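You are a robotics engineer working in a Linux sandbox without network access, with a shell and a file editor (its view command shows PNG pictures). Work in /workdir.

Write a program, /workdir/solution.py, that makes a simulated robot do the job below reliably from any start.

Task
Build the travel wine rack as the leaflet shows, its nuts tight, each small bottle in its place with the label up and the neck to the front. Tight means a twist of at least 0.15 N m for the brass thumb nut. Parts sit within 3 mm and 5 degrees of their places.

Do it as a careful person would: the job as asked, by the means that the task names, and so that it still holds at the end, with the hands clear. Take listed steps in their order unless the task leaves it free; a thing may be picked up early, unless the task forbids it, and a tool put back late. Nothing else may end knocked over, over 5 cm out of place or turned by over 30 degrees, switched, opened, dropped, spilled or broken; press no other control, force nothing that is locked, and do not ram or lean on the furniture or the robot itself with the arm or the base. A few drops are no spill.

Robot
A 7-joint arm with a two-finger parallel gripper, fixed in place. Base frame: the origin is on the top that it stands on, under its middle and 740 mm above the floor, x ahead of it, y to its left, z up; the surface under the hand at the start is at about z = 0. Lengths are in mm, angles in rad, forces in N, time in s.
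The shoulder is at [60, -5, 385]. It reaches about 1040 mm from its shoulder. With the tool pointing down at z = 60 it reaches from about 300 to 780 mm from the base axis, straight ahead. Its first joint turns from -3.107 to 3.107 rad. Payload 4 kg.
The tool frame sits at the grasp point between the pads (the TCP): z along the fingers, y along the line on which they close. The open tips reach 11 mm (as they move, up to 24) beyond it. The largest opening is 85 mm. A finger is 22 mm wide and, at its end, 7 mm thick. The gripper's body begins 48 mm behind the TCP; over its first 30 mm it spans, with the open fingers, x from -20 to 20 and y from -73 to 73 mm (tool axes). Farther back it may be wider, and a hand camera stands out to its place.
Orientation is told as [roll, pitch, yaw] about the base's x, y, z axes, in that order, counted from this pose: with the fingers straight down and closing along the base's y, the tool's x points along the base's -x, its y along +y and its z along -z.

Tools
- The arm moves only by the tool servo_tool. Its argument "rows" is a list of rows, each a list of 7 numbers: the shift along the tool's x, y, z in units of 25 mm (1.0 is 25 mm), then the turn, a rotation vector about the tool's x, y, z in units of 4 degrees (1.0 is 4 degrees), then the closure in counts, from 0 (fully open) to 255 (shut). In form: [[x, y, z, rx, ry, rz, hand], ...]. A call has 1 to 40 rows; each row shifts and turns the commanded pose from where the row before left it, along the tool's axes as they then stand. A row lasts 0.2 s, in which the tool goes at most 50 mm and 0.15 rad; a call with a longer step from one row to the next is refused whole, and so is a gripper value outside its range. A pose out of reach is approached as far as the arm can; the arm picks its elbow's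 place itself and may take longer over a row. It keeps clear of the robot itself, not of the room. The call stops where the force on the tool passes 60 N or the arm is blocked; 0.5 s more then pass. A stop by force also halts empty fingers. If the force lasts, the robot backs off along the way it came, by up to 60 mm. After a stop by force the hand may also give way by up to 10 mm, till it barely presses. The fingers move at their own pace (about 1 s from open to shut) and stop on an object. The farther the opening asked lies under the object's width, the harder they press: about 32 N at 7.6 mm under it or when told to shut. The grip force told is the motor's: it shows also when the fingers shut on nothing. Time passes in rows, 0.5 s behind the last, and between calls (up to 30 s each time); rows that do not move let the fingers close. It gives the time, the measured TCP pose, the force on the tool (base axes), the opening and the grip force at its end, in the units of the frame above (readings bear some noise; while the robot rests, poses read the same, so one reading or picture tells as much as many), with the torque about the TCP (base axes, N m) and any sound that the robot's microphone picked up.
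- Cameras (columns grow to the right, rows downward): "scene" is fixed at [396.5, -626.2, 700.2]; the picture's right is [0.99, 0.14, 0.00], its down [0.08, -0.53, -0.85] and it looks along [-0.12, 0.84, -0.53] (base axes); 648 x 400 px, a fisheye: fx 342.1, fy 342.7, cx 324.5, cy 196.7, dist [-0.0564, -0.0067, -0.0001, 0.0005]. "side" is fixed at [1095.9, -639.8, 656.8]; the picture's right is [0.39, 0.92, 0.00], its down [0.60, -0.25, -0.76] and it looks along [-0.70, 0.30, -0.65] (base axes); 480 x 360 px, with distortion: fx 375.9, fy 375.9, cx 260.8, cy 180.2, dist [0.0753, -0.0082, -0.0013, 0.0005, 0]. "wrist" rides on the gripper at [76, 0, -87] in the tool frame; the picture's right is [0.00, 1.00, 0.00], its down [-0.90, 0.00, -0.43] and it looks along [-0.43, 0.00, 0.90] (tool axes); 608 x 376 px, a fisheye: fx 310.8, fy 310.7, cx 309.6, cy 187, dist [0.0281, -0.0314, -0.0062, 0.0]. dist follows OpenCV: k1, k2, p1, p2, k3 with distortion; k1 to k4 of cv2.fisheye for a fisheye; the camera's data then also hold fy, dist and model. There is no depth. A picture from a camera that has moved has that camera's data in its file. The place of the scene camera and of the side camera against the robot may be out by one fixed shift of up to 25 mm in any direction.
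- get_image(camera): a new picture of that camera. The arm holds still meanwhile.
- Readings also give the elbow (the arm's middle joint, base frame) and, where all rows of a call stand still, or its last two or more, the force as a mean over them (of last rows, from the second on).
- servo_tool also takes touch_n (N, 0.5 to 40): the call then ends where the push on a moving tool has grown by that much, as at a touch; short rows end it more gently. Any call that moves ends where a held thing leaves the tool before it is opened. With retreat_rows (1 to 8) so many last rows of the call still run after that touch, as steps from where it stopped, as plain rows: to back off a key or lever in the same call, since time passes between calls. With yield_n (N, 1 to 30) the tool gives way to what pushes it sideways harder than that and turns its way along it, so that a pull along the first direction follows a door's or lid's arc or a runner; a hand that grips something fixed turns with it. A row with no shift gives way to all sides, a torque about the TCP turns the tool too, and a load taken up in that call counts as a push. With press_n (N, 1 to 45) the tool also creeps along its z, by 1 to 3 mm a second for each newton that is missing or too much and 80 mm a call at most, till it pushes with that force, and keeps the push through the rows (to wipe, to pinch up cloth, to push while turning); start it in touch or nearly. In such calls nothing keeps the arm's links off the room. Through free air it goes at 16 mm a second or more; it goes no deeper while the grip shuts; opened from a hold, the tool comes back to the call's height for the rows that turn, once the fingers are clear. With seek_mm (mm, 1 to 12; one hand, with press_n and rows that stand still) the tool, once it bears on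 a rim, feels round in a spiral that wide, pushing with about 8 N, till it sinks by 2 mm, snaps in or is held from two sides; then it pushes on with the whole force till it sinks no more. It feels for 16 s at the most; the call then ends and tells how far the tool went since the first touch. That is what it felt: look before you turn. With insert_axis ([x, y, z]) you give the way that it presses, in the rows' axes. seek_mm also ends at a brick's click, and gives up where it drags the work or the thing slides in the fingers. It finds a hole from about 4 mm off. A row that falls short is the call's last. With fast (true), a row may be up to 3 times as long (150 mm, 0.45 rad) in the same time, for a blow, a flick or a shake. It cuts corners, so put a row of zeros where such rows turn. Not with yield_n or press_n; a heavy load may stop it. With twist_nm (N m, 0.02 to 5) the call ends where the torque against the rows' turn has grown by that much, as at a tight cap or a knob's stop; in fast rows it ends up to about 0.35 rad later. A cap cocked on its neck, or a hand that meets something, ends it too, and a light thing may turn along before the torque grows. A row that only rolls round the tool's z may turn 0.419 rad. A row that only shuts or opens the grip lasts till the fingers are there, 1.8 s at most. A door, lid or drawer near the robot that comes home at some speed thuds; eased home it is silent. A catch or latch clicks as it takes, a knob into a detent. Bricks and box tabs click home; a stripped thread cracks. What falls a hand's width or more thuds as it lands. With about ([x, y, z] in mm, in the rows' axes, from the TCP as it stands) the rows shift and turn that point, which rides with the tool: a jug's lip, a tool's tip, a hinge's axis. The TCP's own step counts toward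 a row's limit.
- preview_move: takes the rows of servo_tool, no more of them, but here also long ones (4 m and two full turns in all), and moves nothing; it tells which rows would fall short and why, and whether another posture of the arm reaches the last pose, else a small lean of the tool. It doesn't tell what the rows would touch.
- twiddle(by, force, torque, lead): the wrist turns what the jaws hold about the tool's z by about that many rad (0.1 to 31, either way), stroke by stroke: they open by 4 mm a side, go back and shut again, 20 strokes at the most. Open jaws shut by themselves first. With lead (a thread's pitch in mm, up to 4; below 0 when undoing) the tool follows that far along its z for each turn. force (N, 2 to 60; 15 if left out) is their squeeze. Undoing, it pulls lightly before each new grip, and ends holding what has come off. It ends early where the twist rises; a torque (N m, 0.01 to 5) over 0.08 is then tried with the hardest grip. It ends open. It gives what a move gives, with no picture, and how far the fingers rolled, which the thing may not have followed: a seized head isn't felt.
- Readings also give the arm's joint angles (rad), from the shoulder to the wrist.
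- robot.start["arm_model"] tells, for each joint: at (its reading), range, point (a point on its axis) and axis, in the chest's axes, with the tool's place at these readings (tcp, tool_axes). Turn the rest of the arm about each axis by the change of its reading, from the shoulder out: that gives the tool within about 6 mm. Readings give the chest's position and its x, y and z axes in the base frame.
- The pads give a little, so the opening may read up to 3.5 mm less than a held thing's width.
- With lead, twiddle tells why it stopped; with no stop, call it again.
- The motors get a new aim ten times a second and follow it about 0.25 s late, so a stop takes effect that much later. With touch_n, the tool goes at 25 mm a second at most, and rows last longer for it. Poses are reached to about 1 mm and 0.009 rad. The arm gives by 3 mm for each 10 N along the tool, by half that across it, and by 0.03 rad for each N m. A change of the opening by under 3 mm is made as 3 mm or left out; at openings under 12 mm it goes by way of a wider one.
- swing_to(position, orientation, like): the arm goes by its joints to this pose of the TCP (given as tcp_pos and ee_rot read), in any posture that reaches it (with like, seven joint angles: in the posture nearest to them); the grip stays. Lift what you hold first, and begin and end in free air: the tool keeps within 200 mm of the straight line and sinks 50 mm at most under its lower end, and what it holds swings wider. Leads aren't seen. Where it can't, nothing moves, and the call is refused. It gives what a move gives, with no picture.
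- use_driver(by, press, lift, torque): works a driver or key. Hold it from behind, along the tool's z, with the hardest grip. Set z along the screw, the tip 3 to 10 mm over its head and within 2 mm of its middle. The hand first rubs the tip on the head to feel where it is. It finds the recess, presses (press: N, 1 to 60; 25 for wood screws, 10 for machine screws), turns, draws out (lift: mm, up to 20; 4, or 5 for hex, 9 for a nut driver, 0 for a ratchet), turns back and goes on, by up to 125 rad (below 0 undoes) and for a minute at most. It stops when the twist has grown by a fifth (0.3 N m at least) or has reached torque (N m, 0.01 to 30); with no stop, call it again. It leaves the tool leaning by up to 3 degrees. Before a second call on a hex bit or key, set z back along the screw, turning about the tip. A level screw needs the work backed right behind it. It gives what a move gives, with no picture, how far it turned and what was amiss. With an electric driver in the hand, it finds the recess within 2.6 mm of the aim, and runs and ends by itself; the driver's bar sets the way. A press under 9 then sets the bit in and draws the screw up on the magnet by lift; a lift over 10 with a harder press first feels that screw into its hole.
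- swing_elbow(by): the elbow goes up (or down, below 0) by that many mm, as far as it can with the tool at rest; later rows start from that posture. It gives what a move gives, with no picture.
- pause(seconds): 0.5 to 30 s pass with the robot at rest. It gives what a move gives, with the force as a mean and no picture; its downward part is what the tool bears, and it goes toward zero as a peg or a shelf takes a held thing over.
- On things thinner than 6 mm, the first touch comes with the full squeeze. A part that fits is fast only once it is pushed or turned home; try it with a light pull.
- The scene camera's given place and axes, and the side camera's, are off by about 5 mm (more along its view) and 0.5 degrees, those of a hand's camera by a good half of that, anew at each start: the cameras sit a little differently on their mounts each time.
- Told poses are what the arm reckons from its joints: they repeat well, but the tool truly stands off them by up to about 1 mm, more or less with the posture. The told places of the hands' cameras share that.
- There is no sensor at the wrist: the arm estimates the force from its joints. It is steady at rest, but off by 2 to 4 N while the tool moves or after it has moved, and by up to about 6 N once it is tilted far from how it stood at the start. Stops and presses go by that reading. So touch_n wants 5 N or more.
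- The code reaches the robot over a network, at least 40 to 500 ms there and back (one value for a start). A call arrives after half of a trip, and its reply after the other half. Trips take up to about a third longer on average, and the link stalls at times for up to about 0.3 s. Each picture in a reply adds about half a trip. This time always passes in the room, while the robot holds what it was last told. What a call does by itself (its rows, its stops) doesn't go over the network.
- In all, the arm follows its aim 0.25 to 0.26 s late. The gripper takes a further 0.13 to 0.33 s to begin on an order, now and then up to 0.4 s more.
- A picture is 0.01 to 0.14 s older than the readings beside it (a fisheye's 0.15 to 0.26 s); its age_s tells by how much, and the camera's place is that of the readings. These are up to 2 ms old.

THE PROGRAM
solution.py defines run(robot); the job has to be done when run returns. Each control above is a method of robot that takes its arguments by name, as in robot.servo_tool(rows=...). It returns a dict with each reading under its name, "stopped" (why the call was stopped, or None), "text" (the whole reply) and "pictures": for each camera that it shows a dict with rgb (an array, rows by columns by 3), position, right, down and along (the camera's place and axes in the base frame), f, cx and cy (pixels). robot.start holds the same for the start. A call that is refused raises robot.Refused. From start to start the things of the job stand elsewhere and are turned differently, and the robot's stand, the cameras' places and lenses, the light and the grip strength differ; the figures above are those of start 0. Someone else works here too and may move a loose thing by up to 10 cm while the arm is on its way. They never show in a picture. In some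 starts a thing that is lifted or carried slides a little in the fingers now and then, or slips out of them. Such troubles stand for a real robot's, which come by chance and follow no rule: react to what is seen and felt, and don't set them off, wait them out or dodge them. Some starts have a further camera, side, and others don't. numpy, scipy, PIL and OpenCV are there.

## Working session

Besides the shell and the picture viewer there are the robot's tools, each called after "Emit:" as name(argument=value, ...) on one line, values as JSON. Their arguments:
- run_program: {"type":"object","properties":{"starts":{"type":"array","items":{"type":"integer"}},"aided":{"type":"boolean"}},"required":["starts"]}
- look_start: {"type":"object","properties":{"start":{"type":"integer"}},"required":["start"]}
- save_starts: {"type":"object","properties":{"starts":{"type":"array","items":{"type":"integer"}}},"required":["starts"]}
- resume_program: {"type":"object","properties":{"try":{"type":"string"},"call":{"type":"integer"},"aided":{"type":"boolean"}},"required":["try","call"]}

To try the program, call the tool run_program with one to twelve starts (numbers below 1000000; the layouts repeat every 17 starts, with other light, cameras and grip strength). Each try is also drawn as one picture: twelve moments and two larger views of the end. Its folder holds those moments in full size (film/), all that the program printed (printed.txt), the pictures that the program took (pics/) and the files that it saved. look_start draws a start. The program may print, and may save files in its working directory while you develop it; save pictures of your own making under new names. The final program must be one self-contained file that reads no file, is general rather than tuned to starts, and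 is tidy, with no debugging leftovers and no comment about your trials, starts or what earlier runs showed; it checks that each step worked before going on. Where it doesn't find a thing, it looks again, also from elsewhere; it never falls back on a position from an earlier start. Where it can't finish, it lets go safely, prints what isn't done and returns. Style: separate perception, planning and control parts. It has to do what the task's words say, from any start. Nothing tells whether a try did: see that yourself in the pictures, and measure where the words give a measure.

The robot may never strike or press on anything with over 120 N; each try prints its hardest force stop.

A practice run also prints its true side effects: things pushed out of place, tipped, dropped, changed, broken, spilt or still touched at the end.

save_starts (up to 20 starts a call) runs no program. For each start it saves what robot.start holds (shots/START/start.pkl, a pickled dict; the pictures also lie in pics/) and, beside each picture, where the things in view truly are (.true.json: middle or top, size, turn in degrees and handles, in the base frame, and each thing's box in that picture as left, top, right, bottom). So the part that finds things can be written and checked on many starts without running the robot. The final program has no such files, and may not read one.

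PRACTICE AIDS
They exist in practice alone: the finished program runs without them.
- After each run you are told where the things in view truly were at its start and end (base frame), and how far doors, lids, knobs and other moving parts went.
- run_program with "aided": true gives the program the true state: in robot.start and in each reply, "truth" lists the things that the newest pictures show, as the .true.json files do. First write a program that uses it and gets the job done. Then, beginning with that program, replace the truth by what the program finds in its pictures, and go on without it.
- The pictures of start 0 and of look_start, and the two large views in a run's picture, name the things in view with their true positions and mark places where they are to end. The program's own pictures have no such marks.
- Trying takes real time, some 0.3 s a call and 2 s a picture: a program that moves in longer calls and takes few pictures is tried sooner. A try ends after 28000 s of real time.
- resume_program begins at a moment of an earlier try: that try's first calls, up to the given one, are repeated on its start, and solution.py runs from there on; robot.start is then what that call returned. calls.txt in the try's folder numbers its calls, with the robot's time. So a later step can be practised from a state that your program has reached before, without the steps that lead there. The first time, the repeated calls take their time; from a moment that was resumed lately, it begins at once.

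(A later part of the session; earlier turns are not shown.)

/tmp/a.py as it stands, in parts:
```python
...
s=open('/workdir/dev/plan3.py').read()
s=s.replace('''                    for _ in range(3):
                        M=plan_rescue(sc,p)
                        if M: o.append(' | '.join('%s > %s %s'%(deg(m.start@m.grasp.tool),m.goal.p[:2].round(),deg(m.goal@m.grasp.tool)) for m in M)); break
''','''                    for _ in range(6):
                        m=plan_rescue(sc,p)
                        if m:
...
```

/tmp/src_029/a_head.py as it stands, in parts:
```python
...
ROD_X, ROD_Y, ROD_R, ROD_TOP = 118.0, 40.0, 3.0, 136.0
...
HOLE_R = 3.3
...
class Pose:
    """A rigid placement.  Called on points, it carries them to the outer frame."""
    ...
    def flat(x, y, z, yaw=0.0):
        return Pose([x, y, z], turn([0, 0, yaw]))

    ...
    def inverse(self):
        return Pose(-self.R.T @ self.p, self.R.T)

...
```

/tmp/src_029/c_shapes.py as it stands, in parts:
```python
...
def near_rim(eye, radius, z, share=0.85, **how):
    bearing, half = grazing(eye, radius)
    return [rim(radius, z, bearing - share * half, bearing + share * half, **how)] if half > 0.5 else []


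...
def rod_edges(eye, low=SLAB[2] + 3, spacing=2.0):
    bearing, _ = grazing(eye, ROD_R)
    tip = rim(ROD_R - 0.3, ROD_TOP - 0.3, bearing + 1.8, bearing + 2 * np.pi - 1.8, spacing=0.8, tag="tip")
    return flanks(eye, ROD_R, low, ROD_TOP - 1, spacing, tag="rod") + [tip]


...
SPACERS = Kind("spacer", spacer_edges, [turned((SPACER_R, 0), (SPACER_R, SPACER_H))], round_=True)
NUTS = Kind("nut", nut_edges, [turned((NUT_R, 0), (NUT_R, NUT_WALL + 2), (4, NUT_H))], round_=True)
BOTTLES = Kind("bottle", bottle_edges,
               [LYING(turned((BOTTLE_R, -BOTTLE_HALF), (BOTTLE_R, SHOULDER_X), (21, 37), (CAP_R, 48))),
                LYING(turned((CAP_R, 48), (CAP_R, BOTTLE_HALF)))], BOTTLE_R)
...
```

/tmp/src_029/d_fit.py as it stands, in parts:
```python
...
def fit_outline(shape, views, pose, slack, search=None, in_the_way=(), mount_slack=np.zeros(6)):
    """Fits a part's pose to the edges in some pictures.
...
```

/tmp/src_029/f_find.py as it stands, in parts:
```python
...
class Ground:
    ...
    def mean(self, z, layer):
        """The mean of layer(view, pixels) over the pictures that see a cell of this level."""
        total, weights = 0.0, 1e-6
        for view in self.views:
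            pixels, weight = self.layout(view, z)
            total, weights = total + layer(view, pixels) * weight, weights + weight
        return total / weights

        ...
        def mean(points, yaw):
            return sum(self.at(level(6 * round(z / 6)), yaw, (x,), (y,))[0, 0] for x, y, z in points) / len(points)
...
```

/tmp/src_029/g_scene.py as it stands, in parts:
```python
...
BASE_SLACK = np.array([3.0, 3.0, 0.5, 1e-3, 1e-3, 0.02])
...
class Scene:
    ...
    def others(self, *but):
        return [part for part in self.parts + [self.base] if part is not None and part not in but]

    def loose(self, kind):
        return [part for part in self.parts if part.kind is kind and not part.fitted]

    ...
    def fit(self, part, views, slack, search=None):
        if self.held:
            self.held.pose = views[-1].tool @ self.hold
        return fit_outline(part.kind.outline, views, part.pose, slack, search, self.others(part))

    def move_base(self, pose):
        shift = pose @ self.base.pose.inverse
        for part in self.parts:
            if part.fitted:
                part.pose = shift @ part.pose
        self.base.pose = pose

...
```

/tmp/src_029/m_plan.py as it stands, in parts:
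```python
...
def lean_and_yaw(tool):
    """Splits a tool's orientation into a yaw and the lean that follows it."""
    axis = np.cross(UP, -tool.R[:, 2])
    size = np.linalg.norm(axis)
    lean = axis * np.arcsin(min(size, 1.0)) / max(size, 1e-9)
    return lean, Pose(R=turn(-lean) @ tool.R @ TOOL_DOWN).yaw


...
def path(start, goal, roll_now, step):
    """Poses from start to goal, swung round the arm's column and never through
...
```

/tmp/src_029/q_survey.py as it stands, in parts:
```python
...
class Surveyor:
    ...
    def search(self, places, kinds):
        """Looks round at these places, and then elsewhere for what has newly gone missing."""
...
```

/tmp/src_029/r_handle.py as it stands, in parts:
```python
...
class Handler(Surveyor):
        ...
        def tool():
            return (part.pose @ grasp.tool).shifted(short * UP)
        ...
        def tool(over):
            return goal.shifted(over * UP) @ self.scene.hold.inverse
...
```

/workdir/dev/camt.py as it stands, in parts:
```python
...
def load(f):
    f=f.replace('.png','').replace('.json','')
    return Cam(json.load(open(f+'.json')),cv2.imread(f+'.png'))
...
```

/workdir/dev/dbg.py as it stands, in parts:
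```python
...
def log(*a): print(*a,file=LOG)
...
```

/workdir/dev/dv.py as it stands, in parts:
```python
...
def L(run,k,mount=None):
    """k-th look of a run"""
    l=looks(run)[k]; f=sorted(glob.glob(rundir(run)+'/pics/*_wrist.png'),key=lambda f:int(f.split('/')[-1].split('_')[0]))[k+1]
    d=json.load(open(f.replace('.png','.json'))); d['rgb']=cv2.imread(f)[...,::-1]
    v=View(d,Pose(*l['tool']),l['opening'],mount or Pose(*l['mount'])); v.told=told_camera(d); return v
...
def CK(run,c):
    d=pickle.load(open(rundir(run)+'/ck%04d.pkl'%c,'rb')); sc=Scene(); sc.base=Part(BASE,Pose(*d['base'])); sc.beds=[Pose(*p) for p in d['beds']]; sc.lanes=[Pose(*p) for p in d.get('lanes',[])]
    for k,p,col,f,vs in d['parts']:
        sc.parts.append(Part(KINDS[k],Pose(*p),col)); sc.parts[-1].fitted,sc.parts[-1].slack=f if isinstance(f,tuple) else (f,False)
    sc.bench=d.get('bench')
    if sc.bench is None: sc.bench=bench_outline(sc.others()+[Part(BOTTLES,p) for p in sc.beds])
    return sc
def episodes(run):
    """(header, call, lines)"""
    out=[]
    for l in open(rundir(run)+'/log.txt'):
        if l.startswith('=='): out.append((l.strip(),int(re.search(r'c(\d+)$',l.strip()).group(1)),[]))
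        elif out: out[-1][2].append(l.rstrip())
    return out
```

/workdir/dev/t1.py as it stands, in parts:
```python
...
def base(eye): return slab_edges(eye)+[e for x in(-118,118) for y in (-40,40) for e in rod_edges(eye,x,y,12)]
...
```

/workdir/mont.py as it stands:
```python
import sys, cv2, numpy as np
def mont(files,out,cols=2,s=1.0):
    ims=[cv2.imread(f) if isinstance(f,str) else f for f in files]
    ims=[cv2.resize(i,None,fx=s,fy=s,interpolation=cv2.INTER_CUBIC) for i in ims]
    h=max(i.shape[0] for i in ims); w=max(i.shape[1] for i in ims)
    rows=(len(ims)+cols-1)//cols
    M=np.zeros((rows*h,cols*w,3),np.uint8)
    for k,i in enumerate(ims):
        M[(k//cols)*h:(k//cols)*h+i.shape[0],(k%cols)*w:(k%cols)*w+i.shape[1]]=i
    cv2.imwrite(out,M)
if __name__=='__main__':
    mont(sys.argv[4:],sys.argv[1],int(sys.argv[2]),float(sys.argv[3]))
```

```bash
cd /workdir && cat src/s_job.py dev/dbg.py dev/ed.py dev/dv.py dev/ev.sh dev/lg.sh; ls; ls dev; ls runs 2>/dev/null | tail
```

```text
# =============================================================================
# The job
# =============================================================================
TRIES = 6


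class Builder:
    """Follows the leaflet, step by step."""

    def __init__(self, robot):
        self.arm, self.scene = Arm(robot), Scene()
        self.hands = Handler(self.arm, self.scene)
        self.steps = [("two lower rails", RAILS, rail_places(LOWER_Z)),
                      ("the lower bottles", BOTTLES, bottle_places(LOWER_ROW, LOWER_Z)),
                      ("four spacers", SPACERS, rod_places(SPACER_Z)),
                      ("two upper rails", RAILS, rail_places(UPPER_Z)),
                      ("four nuts", NUTS, rod_places(NUT_Z)),
                      ("the upper bottles", BOTTLES, bottle_places(UPPER_ROW, UPPER_Z))]

    def survey(self):
        self.hands.find_kit(self.hands.find_base())

    def build(self):
        while self.steps:
            _, kind, places = self.steps[0]
            mishaps, shaken, checked = 0, False, False
            while not checked:
                try:
                    if shaken:
                        self.recover(places)
                    elif self.open_places(places):
                        self.advance(kind, self.open_places(places))
                    else:
                        self.check(places)
                        checked = True
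                    shaken = False
                except Mishap as mishap:
                    print(f"Trying again: {mishap}.")
                    mishaps, shaken = mishaps + 1, True
                    if mishaps > TRIES:
                        raise
            self.steps.pop(0)

    def in_place(self, places):
        """The fitted parts at these places."""
        points = self.scene.base.pose([place.p for place in places.values()])
        return [part for part in self.scene.parts if part.fitted and np.linalg.norm(points - part.pose.p, axis=1).min() < 15]

    def check(self, places):
        self.hands.inspect(self.in_place(places))
        if self.open_places(places):
            raise Mishap("a part is not in its place")

    def open_places(self, places):
        fitted = [part.pose.p for part in self.scene.parts if part.fitted and not part.slack]
        return {name: place for name, place in places.items()
                if all(np.linalg.norm(self.scene.base.pose(place.p) - point) > 10 for point in fitted)}

    def plan(self, kind, places):
        scene = self.scene
        goals = {name: scene.base.pose @ place for name, place in places.items()}
        if kind is BOTTLES:
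            return plan_bottles(scene, goals)
        return cheapest(plan_move(scene, part, next(iter(goals.values()))) for part in scene.loose(kind))

    def clear_way(self, kind, places):
        """Where no part can be taken as it lies: frees a rail, stands up what has fallen, or makes room."""
        scene = self.scene
        shove = kind is RAILS and plan_shove(scene, scene.base.pose @ next(iter(places.values())))
        if shove:
            return self.hands.shove(shove)
        for part in sorted(scene.parts, key=lambda part: part.kind.upright is not kind):
            move = part.fallen and plan_rescue(scene, part)
            if not move and part.kind.upright is kind and not part.fitted:
                move = plan_clearing(scene, part)
            if move:
                return self.hands.relocate(move)
        self.hands.given_up = 0
        raise Mishap(f"no {kind.name} can be brought to its place")

    def advance(self, kind, places):
        """Makes one move towards filling these places."""
        for part in self.scene.parts:
            if part.fitted and part.slack:
                return self.hands.tighten(part)
        move = self.plan(kind, places)
        if move is None:
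            return self.clear_way(kind, places)
        place = self.scene.base.pose.inverse @ move.goal
        if kind is BOTTLES and np.linalg.norm(move.goal.p - move.start.p) < 10:
            return self.hands.adjust(move)
        self.hands.take(move)
        if kind is NUTS:
            self.hands.perch(place)
        elif kind is not BOTTLES:
            self.hands.thread(place)
        elif place.p[2] > SPACER_Z:
            self.hands.cradle(place)
        else:
            self.hands.park(move.goal)

    def recover(self, places):
        """Frees the hand, and looks again where things may have changed."""
        scene, hands = self.scene, self.hands
        spots = [hands.move.start.p] if hands.move else []
        on_rack = hands.move and hands.move.part.fitted
        if scene.held and not hands.holding():
            spots.insert(0, self.arm.tool.p)
        hands.free()
        self.arm.set_opening(OPEN)
        if on_rack:
            hands.inspect([part for part in self.in_place(places) if part.slack])
        if scene.missing() or not on_rack:
            hands.review(spots)


def run(robot):
    builder = Builder(robot)
    try:
        builder.survey()
        builder.build()
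        print("The rack is built.")
    except Trouble as trouble:
        print(f"Stopped: {trouble}. Not done: {', '.join(step[0] for step in builder.steps)}.")
    finally:
        with suppress(Trouble):
            builder.hands.retire()


import json, pickle, os, sys, copy, glob
np.set_printoptions(precision=2,suppress=True,linewidth=200)
def ps(p): return np.concatenate([p.p,np.degrees(Rotation.from_matrix(p.R).as_euler('xyz'))])
def fm(a,n=1): return '['+' '.join('%.*f'%(n,x) for x in a)+']'
NL=[0]; NC=[0]; LOG=open('log.txt','w',buffering=1)
def log(*a): print(*a,file=LOG)
_look=Arm.look
def _dlook(a):
    v=_look(a); NL[0]+=1; NC[0]+=1
    with open('looks.txt','a') as f: f.write(json.dumps(dict(tool=[v.tool.p.tolist(),v.tool.R.tolist()],opening=v.opening,mount=[v.mount.p.tolist(),v.mount.R.tolist()],t=a.reply['t']))+'\n')
    return v
Arm.look=_dlook
def show(a,tag=''):
    l=a.reply; log('   ',tag,'c%d t%.0f'%(NC[0],l['t']),fm(l['tcp_pos']),'e',fm(a.error()*[1,1,1,57.3,57.3,57.3]),'F',fm(l['contact_force']),'T',fm(l['wrist_torque'],2),'w',l['gripper_width'],'g%.0f'%l['grip_force'],'el%.0f'%elbow_swerve(l['elbow'],a.tool),'J',fm(np.array(a.joints)[[2,6]],2),'%.2f'%wrist_roll(a.tool),(l.get('stopped') or '').replace('stopped in row','r').replace('the force on the tool changed by as much as was asked','touch').split('; the commanded')[0][:160])
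_note=Arm._note
def _dnote(a,r):
    NC[0]+=1; x=_note(a,r); t=r.get('text','')
    for w in ('thud','click','crack','heard','sound'):
        if w in t: log('    SOUND c%d'%NC[0],t[max(0,t.index(w)-60):t.index(w)+80].replace('\n',' ')); break
    return x
Arm._note=_dnote; NC[0]=-1
_follow=Arm.follow
def _dfollow(a,poses,**how):
    r=_follow(a,poses,**how); OP.append((a.opening,a.torque[2]))
    if r or how or np.abs(a.error()[:3]).max()>25: show(a,'>'+','.join('%s'%k[:2] for k in how))
    return r
Arm.follow=_dfollow
def wrapm(cls,name,before=None,after=None):
    f=getattr(cls,name)
    def g(s,*a,**k):
        if before: before(s,*a,**k)
        r=f(s,*a,**k)
        if after: after(s,r,*a,**k)
        return r
    setattr(cls,name,g)
QUIET=[0]; ALL=[0]; OP=[]
wrapm(Arm,'grip',after=lambda a,r,w:QUIET[0] or show(a,'grip%d'%w))
wrapm(Arm,'land',after=lambda a,r,*x,**k:show(a,'land%d'%r))
wrapm(Arm,'call',after=lambda a,r,t,**k:show(a,t+' %s'%r.get('fingers rolled','')))
_fit=Scene.fit
def _dfit(s,part,views,slack,search=None):
    f=_fit(s,part,views,slack,search)
    if len(views)<=2 or f.quality>.66 and not part.fallen or ALL[0]: log('  L%d'%(NL[0]-1),'HELD' if part is s.held else '',part,fm(ps(part.pose.inverse@f.pose)),'q%.2f'%f.quality,' '.join('%s%.1f'%(k,v) for k,v in sorted(f.shares.items())))
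    return f
Scene.fit=_dfit
wrapm(Scene,'calibrate',after=lambda s,r,v,p:log('calib',r,fm(v[0].mount.p),fm(ps(s.base.pose)) if s.base else ''))
wrapm(Scene,'find_parts',after=lambda s,r,v,c,*x:log('find L%d'%(NL[0]-len(v)),fm(c,0),'missing',' '.join(c or k.name for k,c in s.missing()),'|',' '.join('%s %s q%.2f'%(p,fm(ps(p.pose),0),getattr(p,'q',0)) for p in s.parts if p.fallen)))
wrapm(Scene,'_try_guess',after=lambda s,r,p:setattr(p,'q',r))
wrapm(Handler,'approach',before=lambda s,m:log('== TAKE',m.part,fm(ps(m.start)),'to',fm(ps(s.scene.base.pose.inverse@m.goal)),'pitch,roll',fm(np.degrees(np.arcsin(m.grasp.tool.R[2,:2]))),'c%d'%NC[0]))
wrapm(Handler,'feel',after=lambda s,r,*a:s.scene.held and log('      z %.1f'%s.held_z()))
wrapm(Handler,'stroke',before=lambda *a:(QUIET.__setitem__(0,1),OP.clear()),after=lambda s,r,n,g,y:(QUIET.__setitem__(0,0),log('   stroke c%d t%.0f z%.1f'%(NC[0],s.arm.reply['t'],n.pose.p[2]),r,' '.join('%.1f/%.2f'%o for o in OP if o[0]<25))))
wrapm(Handler,'tighten',before=lambda s,n:log('== TIGHTEN',fm(n.pose.p),'lean %.2f'%plan_stroke(n.pose.p)[0].cost,len(plan_stroke(n.pose.p)[1]),'c%d'%NC[0]))
wrapm(Surveyor,'inspect',before=lambda s,p:log('== INSPECT c%d'%NC[0]))
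wrapm(Scene,'rod_offset',after=lambda s,r,v,p:log('  stub',fm(r@s.base.pose.R.T@v.tool.R)))
wrapm(Scene,'inspect',before=lambda *a:ALL.__setitem__(0,1),after=lambda *a:ALL.__setitem__(0,0))
_mi=Trouble.__init__
def _dmi(e,*a): log('!! MISHAP c%d'%NC[0],*a); _mi(e,*a)
Trouble.__init__=_dmi
KINDS={k.name:k for k in (BASE,*STANDING,*FALLEN.values())}
def _dump(b,*a):
    sc=b.scene; P=lambda p:(p.p,p.R); a=b.arm
    pickle.dump(dict(base=P(sc.base.pose),parts=[(p.kind.name,P(p.pose),p.colour,(p.fitted,p.slack),[(v.rgb,P(v.tool),v.opening) for v in p.views] if p.kind is NUTS and not p.fitted else []) for p in sc.parts],beds=[P(p) for p in sc.beds],lanes=[P(p) for p in sc.lanes],bench=sc.bench,pegs=[P(p.pose) for p in sc.pegs],mount=P(a.mount),aim=P(a.aim),closure=a.closure,steps=len(b.steps),pic={k:v for k,v in PIC.items() if k!='rgb'}),open('ck%04d.pkl'%NC[0],'wb'))
wrapm(Builder,'advance',before=_dump)
PIC={}
_run=run
def run(robot):
    ck=open('/workdir/dev/resume').read().strip() if os.path.exists('/workdir/dev/resume') else ''
    if not ck: PIC.update(robot.start['pictures']['wrist']); return _run(robot)
    d=pickle.load(open('/workdir/runs/'+ck,'rb')); NC[0]=int(ck[-8:-4])-1; PIC.update(d['pic'])
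    robot.start['pictures']={'wrist':d['pic']}
    def survey(b):
        sc,a=b.scene,b.arm; sc.base=Part(BASE,Pose(*d['base'])); sc.beds=[Pose(*p) for p in d['beds']]; sc.lanes=[Pose(*p) for p in d.get('lanes',[])]; sc.bench=d.get("bench"); sc.pegs=[Part(PEGS,Pose(*p)) for p in d.get("pegs",[])]; a.mount=Pose(*d['mount']); a.aim=Pose(*d['aim']); a.closure=d['closure']
        for k,p,c,f,vs in d['parts']:
            sc.parts.append(Part(KINDS[k],Pose(*p),c,[View(dict(d['pic'],rgb=r),Pose(*t),o,a.mount) for r,t,o in vs])); sc.parts[-1].fitted,sc.parts[-1].slack=f if isinstance(f,tuple) else (f,k=='nut')
        b.steps=b.steps[-d['steps']:]
        if sc.bench is None: sc.bench=bench_outline(sc.others()+[Part(BOTTLES,p) for p in sc.beds])
    Builder.survey=survey
    _run(robot)
def _f(f): return '/workdir/src/'+f+('' if f.endswith('.py') else '.py')
def sub(f,a,b,n=1):
    s=open(_f(f)).read(); assert a in s,(f,a); open(_f(f),'w').write(s.replace(a,b,n))
def between(f,a,b,new):
    s=open(_f(f)).read(); i=s.index(a); j=s.index(b,i) if b else len(s); open(_f(f),'w').write(s[:i]+new+s[j:])
import sys,glob,json,time; sys.path.insert(0,'/workdir'); sys.path.insert(0,'/workdir/dev')
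from mont import mont
for f in sorted(glob.glob('/workdir/src/[a-z]_*.py')): exec(compile(open(f).read(),f,'exec'))
np.set_printoptions(precision=2,suppress=True,linewidth=170)
M0=np.array([-1.04,-2.27,-2.11,-5.19e-3,.73e-3,2.37e-3])
CAMT=Pose([76,0,-87.],np.array([[0,1,0],[-.9026,0,-.4305],[-.4305,0,.9026]]).T)
def LV(f,mount=M0,opening=85.3):
    d=json.load(open(f.replace('.png','.json'))); d['rgb']=cv2.imread(f)[...,::-1]
    return View(d,told_camera(d)@CAMT.inverse,opening,CAMT.nudged(mount))
def V(run,n,**k): return LV(glob.glob(f'/workdir/runs/{run:03d}_*/pics/{n:03d}_wrist.png')[0],**k)
def rundir(run): return glob.glob(f'/workdir/runs/{run[0]:03d}_start{run[1]}' if isinstance(run,tuple) else f'/workdir/runs/{run:03d}_*')[0]
def looks(run): return [json.loads(l) for l in open(rundir(run)+'/looks.txt')]
def L(run,k,mount=None):
    """k-th look of a run"""
    l=looks(run)[k]; f=sorted(glob.glob(rundir(run)+'/pics/*_wrist.png'),key=lambda f:int(f.split('/')[-1].split('_')[0]))[k+1]
    d=json.load(open(f.replace('.png','.json'))); d['rgb']=cv2.imread(f)[...,::-1]
    v=View(d,Pose(*l['tool']),l['opening'],mount or Pose(*l['mount'])); v.told=told_camera(d); return v
def draw(view,items,s=2,crop=None,mask=False):
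    im=cv2.resize(view.rgb[...,::-1],None,fx=s,fy=s,interpolation=cv2.INTER_CUBIC)
    if mask: im[cv2.resize((~view.free).astype(np.uint8),None,fx=s,fy=s,interpolation=0)>0,2]//=3
    allp=[]
    for shape,pose in items:
        for e in shape(pose.inverse(view.camera.p)):
            P=(view.project(pose(e.points))+.5)*s-.5; allp.append(P)
            for u in P: cv2.circle(im,(int(round(u[0])),int(round(u[1]))),1 if s>2.5 else 0,(255,0,255),-1)
    if crop:
        c=np.concatenate(allp).mean(0); im=cv2.getRectSubPix(im,(crop,crop),(float(c[0]),float(c[1])))
    return im
def ps(p): return np.concatenate([p.p,np.degrees(Rotation.from_matrix(p.R).as_euler('xyz'))])
def bytag(shape,views,pose):
    """median edge offset in mm-ish per tag, outward positive"""
    o={}
    for v in views:
        p=Probes(v,shape(pose.inverse(v.camera.p)),pose,5.)
        if not p.count: continue
        off,s=p.peaks(2.5); sc=np.linalg.norm(pose(p.points)-v.camera.p,axis=1)/310
        for t,a,b,c,d,j in zip(p.tags,off,s,p.outward,sc,p.slopes):
            if b>4: o.setdefault(str(t),[]).append(a*c*d if c else a/j[0] if abs(j[0])>.3 else np.nan)
    return {k:(round(float(np.nanmedian(v)),2),len(v)) for k,v in o.items()}

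def layout(s):
    th={}
    for f in glob.glob(f'/workdir/shots/{s%17}/pics/*.true.json'):
        for t in json.load(open(f))['things']: th[(t['name'],tuple(t['centre']))]=t
    P=[]
    for t in th.values():
        n=t['name']; x,y,z=t['centre']; w=np.radians(t['yaw'])
        if 'base' in n: rack=Part(BASE,Pose.flat(x,y,0,w))
        elif 'bottle' in n: P.append(Part(BOTTLES,Pose.flat(x,y,29.5,w+np.pi/2),n.split()[1].split('-')[0]))
        elif 'rail' in n: P.append(Part(RAILS,Pose.flat(x,y,5,w)))
        elif 'spacer' in n: P.append(Part(SPACERS,Pose.flat(x,y,5,w)))
    S=[p for p in P if p.kind is SPACERS]
    for a in S:
        for b in S:
            d=b.pose.p-a.pose.p
            if 40<np.linalg.norm(d)<60 and d@a.pose.R[:,1]<0: P+=[Part(NUTS,b.pose.shifted(-50*k*a.pose.R[:,1])) for k in (1,2)]
    return rack,P

import pickle,re
KINDS={k.name:k for k in (BASE,*STANDING,*FALLEN.values())}
def CK(run,c):
    d=pickle.load(open(rundir(run)+'/ck%04d.pkl'%c,'rb')); sc=Scene(); sc.base=Part(BASE,Pose(*d['base'])); sc.beds=[Pose(*p) for p in d['beds']]; sc.lanes=[Pose(*p) for p in d.get('lanes',[])]
    for k,p,col,f,vs in d['parts']:
        sc.parts.append(Part(KINDS[k],Pose(*p),col)); sc.parts[-1].fitted,sc.parts[-1].slack=f if isinstance(f,tuple) else (f,False)
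    sc.bench=d.get('bench')
    if sc.bench is None: sc.bench=bench_outline(sc.others()+[Part(BOTTLES,p) for p in sc.beds])
    return sc
def episodes(run):
    """(header, call, lines)"""
    out=[]
    for l in open(rundir(run)+'/log.txt'):
        if l.startswith('=='): out.append((l.strip(),int(re.search(r'c(\d+)$',l.strip()).group(1)),[]))
        elif out: out[-1][2].append(l.rstrip())
    return out
#!/bin/bash
# ev.sh run [from-pattern]: the main events
grep -E '^(==|!!|find|    SOUND)' /workdir/runs/$1/log.txt | sed -e 's/-0\.0\b/0/g; s/\b0\.0\b/0/g; s/; the commanded.*//; s/pitch,roll //; s/\(SOUND c[0-9]*\).*heard:/\1/' | cut -c1-${W:-120} | awk '/^find/{n++; if(n>1){last=$0; next}} !/^find/{if(n>1)print last" (x"n")"; n=0} {print}' | sed -n "/${2:-==}/,\$p"
#!/bin/bash
# lg.sh run from-call to-call
awk -v a=$2 -v b=$3 '{if(match($0,/ c[0-9]+/)){c=substr($0,RSTART+2,RLENGTH-2)+0} if(c>=a&&c<=b)print}' /workdir/runs/$1/log.txt | sed -e 's/ T \[[^]]*\]//' -e 's/ e \[[^]]*\]//' -e 's/-0\.0\b/0/g; s/\b0\.0\b/0/g; s/^ *//; s/\(SOUND c[0-9]*\).*heard:/\1/' | grep -v swing_elbow | cut -c1-${W:-130}
__pycache__
b.sh
dev
mont.py
pics
pr.sh
runs
shots
solution.py
src
start0
v
after.py
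ba.py
camt.py
crop.py
ctx.sh
dbg.py
drops.py
dv.py
e1.py
e14.py
e15.py
e16.py
e17.py
e18.py
e19.py
e2.py
e20.py
e21.py
e22.py
e23.py
e3.py
e4.py
e5.py
e6.py
e7.py
e8.py
e9.py
ed.py
ev.sh
f1.py
f2.py
f3.py
h1.py
lg.sh
lib0.py
lib1.py
perch.py
plan.py
plan2.py
plan3.py
r1.py
r2.py
resume
s1.py
s10.py
s11.py
s12.py
s13.py
s14.py
s15.py
s16.py
s17.py
s18.py
s2.py
s3.py
s4.py
s5.py
s6.py
s7.py
s8.py
s9.py
slide.py
t1.py
t2.py
t3.py
tab.py
tw.py
029_start216
029_start217
029_start218
029_start219
029_start220
029_start221
029_start222
029_start223
029_start224
029_start225
```

```bash
cd /workdir && W=110 dev/ev.sh 029_start219 | tail -12; echo; W=110 dev/ev.sh 029_start220 | tail -12; cat dev/h1.py | head -60
```

```text
== TAKE purple bottle [809.0 -273.3 29.5 0 0 -90.1] to [255.5 -149.5 29.9 0 0.1 -122.5] [-5.9 12.0] c232
== TAKE white bottle [882.3 -270.5 29.5 0 0 90.0] to [-213.0 177.0 29.7 0 0.1 -124.3] [10.7 -27.0] c262
== TAKE white bottle [734.7 -270.6 29.5 0 0 90.0] to [0 -37.0 58.5 0 0 -90.0] [0 -3.0] c289
== INSPECT c317
== TAKE spacer [668.8 -202.2 5.0 0 0 165.0] to [-118.0 -40.0 46.0 0 0 -15.0] [0 0] c330
== TAKE spacer [668.8 -252.1 5.0 0 0 165.0] to [-118.0 40.0 46.0 0 0 -15.0] [0 0] c358
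== TAKE spacer [228.9 -247.8 5.0 0 0 120.0] to [118.0 -40.0 46.0 0 0 -90.0] [0 0] c383
== TAKE spacer [227.2 -197.8 5.0 0 0 135.0] to [118.0 40.0 46.0 0 0 -90.0] [0 0] c417
== INSPECT c443
== TAKE rail [780.9 -408.7 5.0 0 0 0.1] to [0 40.0 98.0 0 0 0] [24.0 0] c455
!! MISHAP c487 stopped in row 5: the held thing left the tool
find L112 [491 -274 179] missing rail rail | 

== TAKE white bottle [832.3 -270.5 29.5 0 0 90.1] to [0 -37.0 58.5 0 0 -90.0] [11.4 -18.0] c216
== TAKE blue bottle [143.1 -284.0 29.5 0 0 -87.0] to [68.0 -37.0 58.5 0 0 -90.0] [0 0] c245
== INSPECT c277
== TAKE spacer [618.6 -202.1 5.0 0 0 165.0] to [-118.0 -40.0 46.0 0 0 -165.0] [0 0] c287
== TAKE spacer [618.6 -252.2 5.0 0 0 150.0] to [-118.0 40.0 46.0 0 0 -165.0] [0 0] c322
== TAKE spacer [207.5 -259.4 5.0 0 0 120.0] to [118.0 -40.0 46.0 0 0 -165.0] [0 0] c351
== TAKE spacer [205.0 -209.2 5.0 0 0 120.0] to [118.0 40.0 46.0 0 0 -165.0] [0 0] c381
== INSPECT c409
== TAKE rail [730.8 -409.3 5.0 0 0 0] to [0 40.0 98.0 0 0 180.0] [15.0 0] c420
== TAKE rail [730.9 -463.4 5.0 0 0 0.1] to [0 -40.0 98.0 0 0 180.0] [24.0 0] c452
!! MISHAP c483 stopped in row 4: the held thing left the tool
find L106 [368 -258 192] missing rail | 
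exec(open('/workdir/dev/dv.py').read())
import os
out=[]
for d in sorted(glob.glob('/workdir/runs/02[789]_start*')):
    r=(int(d.split('/')[-1][:3]),int(d.split('start')[1]))
    if r[1]%2!=int(sys.argv[1]): continue
    txt=open(d+'/log.txt').read()
    cal=[float(x) for x in re.findall(r'calib True \[.*?\] \[(.*?)\]',txt)[-1].split()]
    multi=None; E=episodes(r)
    for i,(h,c,ls) in enumerate(E):
        if not os.path.exists(d+'/ck%04d.pkl'%c) or 'INSPECT' in h: continue
        if multi is None:
            b=CK(r,c).base.pose; multi=Pose.flat(*cal[:3],b.yaw+wrap(np.radians(cal[5])-b.yaw,np.pi))
        if i and 'INSPECT' in E[i-1][0]:
            b=CK(r,c).base.pose; multi=Pose.flat(*b.p[:2],cal[2],b.yaw)
        m=re.match(r'== TAKE rail \[(.*?)\] to \[(\S+) (\S+) (\S+)',h)
        if not m or abs(abs(float(m.group(3)))-40)>.5: continue
        zs=[l for l in ls if l.strip().startswith('z ')]
        if not zs: continue
        sc=CK(r,c); st=[float(x) for x in m.group(1).split()]
        part=min(sc.loose(RAILS),key=lambda p:np.linalg.norm(p.pose.p-st[:3]))
        pre=[int(x) for l in ls for x in re.findall(r'L(\d+)  rail',l)]; held=[int(x) for l in ls for x in re.findall(r'L(\d+) HELD rail',l)]
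        bs=[int(x) for l in ls for x in re.findall(r'L(\d+)  base',l)]
        if not bs or np.linalg.norm(sc.base.pose.p-multi.p)>4: continue
        pre=[k for k in pre if k<held[0]]; P=[]; VS=[L(r,k) for k in pre]
        for v,w in zip(VS,(7,3,2,2,2)):
            sw=RAILS.swing; part.pose=sc.fit(part,[v],[4,4,.7,1e-4,1e-4,4*sw],[w,w,0,0,0,w*sw/2]).pose; P.append(part.pose)
        joint=sc.fit(part,VS,[4,4,2,1e-4,1e-4,4*sw]).pose
        hold0=VS[-1].tool.inverse@part.pose; sc.held=part; rec=dict(r=r,c=c,bad=len(zs)>4 or any('MISHAP' in l for l in ls),z=float(m.group(4)),pitch=np.degrees(np.arcsin(hold0.R[2,0])),
            pre=[ps(part.pose.inverse@p) for p in P]+[ps(part.pose.inverse@joint)],h0y=hold0.p[1],loose=[],tight=[],tilt=[],ql=[],qt=[])
        for k in held[:3]:
            v=L(r,k); sc.hold=hold0; ref=v.tool@hold0
            f=sc.fit(part,[v],HOLD_SLACK[RAILS],[3,1,6,0,.05,0]); rec['loose'].append(ps(ref.inverse@f.pose)); rec['ql'].append(f.quality)
            f=sc.fit(part,[v],[1e-3,.6,3,1e-4,1e-4,1e-4],[0,1,6,0,0,0]); rec['tight'].append(ps(ref.inverse@f.pose)); rec['qt'].append(f.quality); ht=v.tool.inverse@f.pose
            f=sc.fit(part,[v],[1e-3,.6,3,1e-4,.02,1e-4],[0,1,6,0,.05,0]); rec['tilt'].append(ps(ref.inverse@f.pose))
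            if k==bs[0]:
                sc.hold=ht; used=sc.fit(sc.base,[v],BASE_SLACK,[4,4,0,0,0,.015]).pose; rec['used']=ps(multi.inverse@used)
                sc.move_base(multi); f=sc.fit(sc.base,[v],[2,2,1e-3,1e-4,1e-4,1e-4],[4,4,0,0,0,0]); rec['xy']=ps(multi.inverse@f.pose); rec['qb']=f.quality
                rec['flip']=np.sign((multi.inverse@ref).R[0,0]); rec['toolx']=np.sign((multi.inverse@v.tool).R[0,0])
        out.append(rec)
pickle.dump(out,open('/tmp/h1_%s.pkl'%sys.argv[1],'wb'))
```

```bash
cd /workdir && W=150 dev/lg.sh 029_start219 455 490; echo ------; W=150 dev/lg.sh 029_start220 452 486
```

```text
== TAKE rail [780.9 -408.7 5.0 0 0 0.1] to [0 40.0 98.0 0 0 0] pitch,roll [24.0 0] c455
L105  rail [-0.7 -0.2 0.2 0 0 0] q1.00 end1.0 hole1.0 lip1.0 top1.0
L106  rail [0.3 -0.1 0.2 0 0 0] q1.00 lip1.0 top1.0
>to c462 t842 [771.4 -408.3 34.1] F [0.1 -1.5 0.8] w 25.3 g0 el14 J [-0.10 0.74] 0.62 
land2 c465 t848 [770.7 -409.0 34.3] F [0.4 -1.7 1.3] w 25.3 g0 el15 J [-0.10 0.74] 0.61 
L107  rail [0.1 -0.1 -0.4 0 0 0.1] q0.95 lip1.0 top0.9
grip0 c467 t850 [770.8 -409.0 34.5] F [0.3 -1.7 1.4] w 16.0 g22 el15 J [-0.10 0.74] 0.61 
L108 HELD rail [-0.1 0.2 -0.1 0 -0.3 -0.1] q1.00 lip1.0 top1.0
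L109 HELD rail [0 0.1 0 0 -0.1 0] q0.96 lip0.9 top1.0
L109  base [-0.1 0.5 0 0 0 -0.5] q0.89 rod1.0 slab0.9 tip0.9
>to c477 t865 [488.5 -273.0 168.6] F [-0.1 -0.1 1.8] w 16.0 g22 el35 J [0.23 -2.23] -2.18 
z 139.1
land2 c480 t870 [489.0 -273.5 169.3] F [-0.5 -0.2 0.3] w 16.0 g22 el37 J [0.24 -2.24] -2.19 
>to c481 t872 [489.7 -273.6 156.9] F [-0.6 0.1 0.4] w 16.0 g22 el33 J [0.22 -2.26] -2.19 
z 127.4
L110 HELD rail [-0.1 0 0 0 0.5 0.2] q0.93 lip0.8 top1.0
>to c484 t876 [489.4 -272.8 144.6] F [1.2 -0.3 -3.9] w 16.0 g22 el36 J [0.23 -2.27] -2.19 r 6: touch
z 115.2
L111 HELD rail [-0.6 0 0.4 0 3.3 0.2] q0.97 lip0.9 top1.0
> c487 t879 [490.6 -274.2 179.0] F [-0.8 -1.5 1.1] w 0 g17 el37 J [0.25 -2.26] -2.21 r 5: the held thing left the tool
!! MISHAP c487 stopped in row 5: the held thing left the tool; the commanded pose is now the measured one
grip26 c488 t881 [490.7 -274.3 179.0] F [-0.1 -0.9 1.8] w 26.0 g0 el37 J [0.25 -2.26] -2.21 
------
== TAKE rail [730.9 -463.4 5.0 0 0 0.1] to [0 -40.0 98.0 0 0 180.0] pitch,roll [24.0 0] c452
L100  rail [-0.7 0.3 0.8 0 0 0] q1.00 end1.0 hole1.0 lip1.0 top1.0
L101  rail [0.1 -0.1 0.4 0 0 0.1] q0.94 lip0.9 top0.9
>to c459 t865 [719.5 -463.7 34.5] F [-0.4 1.0 -2.3] w 26.4 g0 el14 J [0.21 0.97] 0.71 
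land2 c462 t871 [720.6 -463.2 34.6] F [-0.3 2.1 -1.7] w 26.4 g0 el13 J [0.21 0.97] 0.72 
L102  rail [0.2 -0.2 -0.1 0 0 -0.1] q0.94 lip1.0 top0.9
grip0 c464 t873 [720.6 -463.1 34.6] F [-0.1 2.1 -1.4] w 15.9 g21 el13 J [0.21 0.97] 0.72 
L103 HELD rail [0 0.1 -0.1 0 -0.2 0.1] q0.96 lip1.0 top0.9
L104 HELD rail [-0.1 0.1 0.1 0 0.1 -0.1] q0.95 lip1.0 top0.9
L104  base [0.1 -1.8 0 0 0 -0.9] q0.86 rod1.0 slab0.9 tip0.6
>to c472 t885 [368.2 -255.5 167.2] F [-0.1 0 -0.7] w 15.9 g21 el28 J [-0.12 2.71] 2.66 
z 138.8
land5 c479 t899 [367.4 -256.5 167.4] F [1.0 -0.4 -2.0] w 15.9 g21 el26 J [-0.11 2.72] 2.66 
>to c480 t901 [367.7 -256.7 156.0] F [0.4 -0.6 2.3] w 15.9 g21 el27 J [-0.11 2.72] 2.66 
z 127.5
L105 HELD rail [-1.1 0.1 -0.2 0 4.8 0.1] q0.84 lip0.7 top0.9
> c483 t904 [367.6 -258.1 191.6] F [0.2 0.3 -1.2] w 0 g15 el29 J [-0.12 2.73] 2.68 r 4: the held thing left the tool
!! MISHAP c483 stopped in row 4: the held thing left the tool; the commanded pose is now the measured one
grip26 c484 t906 [367.6 -258.1 191.3] F [0 0.7 -0.8] w 26.0 g0 el29 J [-0.12 2.73] 2.68 
```

```bash
cd /workdir && cat > dev/h2.py <<'EOF'
exec(open('/workdir/dev/dv.py').read())
import os
out=[]
for d in sorted(glob.glob('/workdir/runs/029_start*')):
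    r=(int(d.split('/')[-1][:3]),int(d.split('start')[1]))
    if r[1]%2!=int(sys.argv[1]): continue
    txt=open(d+'/log.txt').read()
    cal=[float(x) for x in re.findall(r'calib True \[.*?\] \[(.*?)\]',txt)[-1].split()]
    multi=None; E=episodes(r)
    for i,(h,c,ls) in enumerate(E):
        if not os.path.exists(d+'/ck%04d.pkl'%c) or 'INSPECT' in h: continue
        if i and 'INSPECT' in E[i-1][0]:
            b=CK(r,c).base.pose; multi=Pose.flat(*b.p[:2],cal[2],b.yaw)
        m=re.match(r'== TAKE (spacer|nut|\w+ bottle) \[(.*?)\] to \[(\S+) (\S+) (\S+)',h)
        if not m or multi is None: continue
        bs=[int(x) for l in ls for x in re.findall(r'L(\d+)  base',l)]
        if not bs: continue
        sc=CK(r,c); st=[float(x) for x in m.group(2).split()]; kind={'spacer':SPACERS,'nut':NUTS}.get(m.group(1),BOTTLES)
        if np.linalg.norm(sc.base.pose.p-multi.p)>4: continue
        part=min(sc.loose(kind),key=lambda p:np.linalg.norm(p.pose.p-st[:3]))
        pre=[int(x) for l in ls for x in re.findall(r'L(\d+)  %s'%m.group(1),l)]; pre=[k for k in pre if k<bs[0]]
        for k,w in zip(pre,(7,3,2,2,2)):
            v=L(r,k); sw=kind.swing; part.pose=sc.fit(part,[v],[4,4,.7,1e-4,1e-4,4*sw],[w,w,0,0,0,w*sw/2]).pose
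        sc.hold=v.tool.inverse@part.pose; sc.held=part; v=L(r,bs[0])
        place=Pose([float(m.group(k)) for k in (3,4,5)])
        used=sc.fit(sc.base,[v],BASE_SLACK,[4,4,0,0,0,.015]).pose
        sc.move_base(multi); f=sc.fit(sc.base,[v],[3,3,0,0,0,0],[4,4,0,0,0,0])
        tip=place.p*[1,1,0]+[0,0,ROD_TOP]; T=lambda w:(w*[1,1,0])@Pose.flat(0,0,0,lean_and_yaw(v.tool)[1]).R
        rec=dict(r=r,c=c,kind=kind.name,used=T(used(tip)-multi(tip))[:2],xy=T(f.pose(tip)-multi(tip))[:2],q=f.quality,n=len(bs),seek=any('servo_tool' in l for l in ls))
        if kind is not BOTTLES:
            foot=multi@Pose([*place.p[:2],0]); low=place.p[2]
            g=fit_outline(lambda eye:rod_edges(eye,low+.5,.8)+near_rim(eye,HOLE_R,low,spacing=.8),[v],foot,[3,3,0,0,0,0],[4,4,0,0,0,0],sc.others(sc.base) if kind is SPACERS else [part])
            rec['stub']=T(g.pose.p-foot.p)[:2]; rec['qs']=g.quality
        out.append(rec)
pickle.dump(out,open('/tmp/h2_%s.pkl'%sys.argv[1],'wb'))
EOF
export OMP_NUM_THREADS=1; python3 dev/h2.py 0 & python3 dev/h2.py 1; wait
python3 - <<'EOF'
import pickle,numpy as np
np.set_printoptions(precision=2,suppress=True,linewidth=170)
R=sum((pickle.load(open('/tmp/h2_%d.pkl'%i,'rb')) for i in (0,1)),[])
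for kind in ('spacer','nut','bottle'):
    S=[r for r in R if r['kind']==kind]; print(kind,len(S),'retries',sum(r['n']>1 for r in S),'seek',sum(r['seek'] for r in S),'q',np.percentile([r['q'] for r in S],[0,10,50]))
    for k in ('used','xy','stub'):
        if k in S[0]:
            A=np.array([r[k] for r in S]); print('  ',k,'mean',A.mean(0),'sd',A.std(0),'max',np.abs(A).max(0))
    if 'qs' in S[0]: print('  qs',np.percentile([r['qs'] for r in S],[0,10,50]))
    for r in S:
        if r['n']>1 or r['seek']: print('   ',r['r'],r['c'],r['n'],r['seek'],r['used'],r['xy'],r.get('stub'))
EOF
```

```text
spacer 48 retries 1 seek 1 q [0.66 0.79 0.86]
   used mean [0.15 0.11] sd [0.38 0.42] max [1.27 1.18]
   xy mean [0.02 0.  ] sd [0.4  0.42] max [1.29 1.35]
   stub mean [0.2  0.03] sd [0.42 0.43] max [1.67 1.28]
  qs [0.53 0.69 0.8 ]
    (29, 225) 246 2 True [ 0.68 -0.66] [ 0.61 -0.73] [ 0.84 -0.84]
nut 40 retries 1 seek 0 q [0.64 0.74 0.88]
   used mean [-0.14  0.21] sd [1.02 0.67] max [3.13 1.89]
   xy mean [-0.13  0.11] sd [0.81 0.65] max [3.38 2.04]
   stub mean [0.3  0.18] sd [0.49 0.65] max [1.88 1.43]
  qs [0.62 0.75 0.86]
    (29, 221) 719 2 False [1.35 1.22] [1.14 1.01] [1.88 1.21]
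bottle 66 retries 0 seek 0 q [0.47 0.79 0.89]
   used mean [0.   0.16] sd [0.59 0.41] max [3.04 1.32]
   xy mean [-0.09  0.1 ] sd [0.5  0.34] max [2.38 0.84]
```

```bash
cd /workdir && cat > dev/h3.py <<'EOF'
exec(open('/workdir/dev/dv.py').read())
n=0
for d in sorted(glob.glob('/workdir/runs/02[3-9]_start*')):
    r=(int(d.split('/')[-1][:3]),int(d.split('start')[1]))
    try: E=episodes(r)
    except Exception: continue
    for h,c,ls in E:
        m=re.match(r'== TAKE rail \[(.*?)\] to \[(\S+) (\S+) (\S+)',h)
        if not m or abs(abs(float(m.group(3)))-40)>.5: continue
        seq=[]
        for i,l in enumerate(ls):
            if l.strip().startswith('z '): seq.append(l.split()[1]+('*' if 'touch' in ls[i-1] else ''))
            elif 'HELD rail' in l and seq: seq.append('(%s)'%re.search(r'\[(.*?)\]',l).group(1).split()[4])
            elif '  base' in l and 'L' in l:
                b=re.search(r'\[(.*?)\]',l).group(1).split(); seq.append('B%s,%s,%s'%(b[0],b[1],b[5]))
            elif 'MISHAP' in l: seq.append('!!')
        zs=[s for s in seq if s[0].isdigit()]
        n+=bool(zs)
        if len(zs)>4: print(r,c,m.group(4),' '.join(seq)[:330])
print(n)
EOF
python3 dev/h3.py
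```

```text
(25, 1) 3231 98.0 B-0.0,-1.0,-0.3 140.3 133.0* (-1.6) B0.0,0.6,0.0 139.9 134.2* (-0.6) B0.0,-0.1,0.1 139.9 127.9 (-0.1) 103.3 99.0*
(27, 201) 77 16.0 B0.8,0.0,-0.1 139.8 128.1 (2.1) (0.0) B-0.3,-0.1,0.0 139.6 127.5 (0.1) 19.5 16.4*
(27, 203) 74 16.0 B0.8,0.3,0.2 141.7 135.2* (0.1) B-0.4,0.2,-0.0 140.2 127.9 (-0.4) 125.5* (0.2) 124.9* (-1.1) (0.3) B0.5,-0.2,-0.1 139.6 128.2 (0.0) 19.4 16.7*
(27, 203) 565 98.0 B0.8,-1.1,-0.6 139.1 129.5 (-4.2) (-0.2) B-0.2,0.6,0.3 139.2 127.4 (0.0) 102.0 99.2*
(27, 204) 418 98.0 B-0.4,1.5,-0.3 139.3 136.3* (-0.5) B-0.0,-3.1,1.4 139.8 135.8* (-0.5) B-0.5,0.8,-0.5 139.7 130.9* (-1.3) (0.6) B0.2,0.2,0.0 140.1 127.6 (-0.2) 102.9 98.6*
(28, 206) 110 16.0 B-1.2,-0.6,-0.1 139.6 134.9* (-0.1) B-0.5,-0.2,0.1 140.7 136.6* (0.1) B-0.3,0.2,-0.0 138.9 136.2* (-0.3) B1.7,-0.0,-0.1 140.3 127.7 (0.9) 22.1 15.6*
(28, 213) 112 16.0 B-1.0,-0.4,-0.2 139.0 135.0* (0.6) B0.7,-0.1,-0.0 139.1 134.4* (0.8) B0.1,0.6,-0.0 139.3 134.9* (0.4) B-0.1,-0.2,-0.1 139.6 134.8* (0.2) B-0.0,0.1,0.0 139.7 132.0* (0.3) B-0.3,-0.0,-0.0 138.0 136.5* (0.3) B0.3,-0.2,0.1 139.0 136.5* (0.7) B-0.0,0.1,-0.1 138.9 127.0 (-0.1) 19.0 15.5*
(29, 214) 413 98.0 B0.0,-0.5,1.5 140.3 137.7* (0.1) B-0.0,-0.1,-0.1 139.6 137.4* (0.0) B-0.0,0.4,0.1 140.2 137.4* (0.3) B-0.0,-0.4,-0.0 140.2 137.6* (0.0) B0.0,-0.4,0.1 139.8 137.4* (0.1) B-0.0,0.6,-0.8 139.7 127.9 (-0.1) 103.2 99.0*
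(29, 216) 75 16.0 B0.0,-0.4,-0.3 137.6 127.4 (2.5) (-0.3) B0.6,-0.5,0.2 139.3 127.7 (0.2) 21.1 15.9*
(29, 216) 116 16.0 B-0.0,0.0,0.4 139.4 132.8* (0.1) B-0.1,-0.5,-0.2 140.4 133.5* (0.5) B-0.3,0.5,0.1 140.2 133.1* (0.1) B0.2,-0.0,-0.1 139.9 133.3* (0.4) B-0.2,-0.6,0.1 140.1 133.4* (0.4) B-0.1,0.4,-0.1 140.4 134.2* (0.2) B-0.0,-0.0,0.0 139.9 136.0* (0.2) B0.2,-0.1,0.1 139.7 127.4 (0.1) 19.0 15.5*
(29, 217) 109 16.0 B-0.8,-0.9,-0.0 138.5 134.2* (0.1) B0.4,0.4,0.0 140.0 127.8 (-0.6) 19.6 15.1*
(29, 218) 531 98.0 B0.2,-1.0,-0.6 139.0 128.1 (3.2) (0.1) B-0.4,-0.5,-0.2 139.2 136.6* (0.2) B0.2,1.3,0.6 139.2 128.6 (0.3) 103.9 98.3*
113
```

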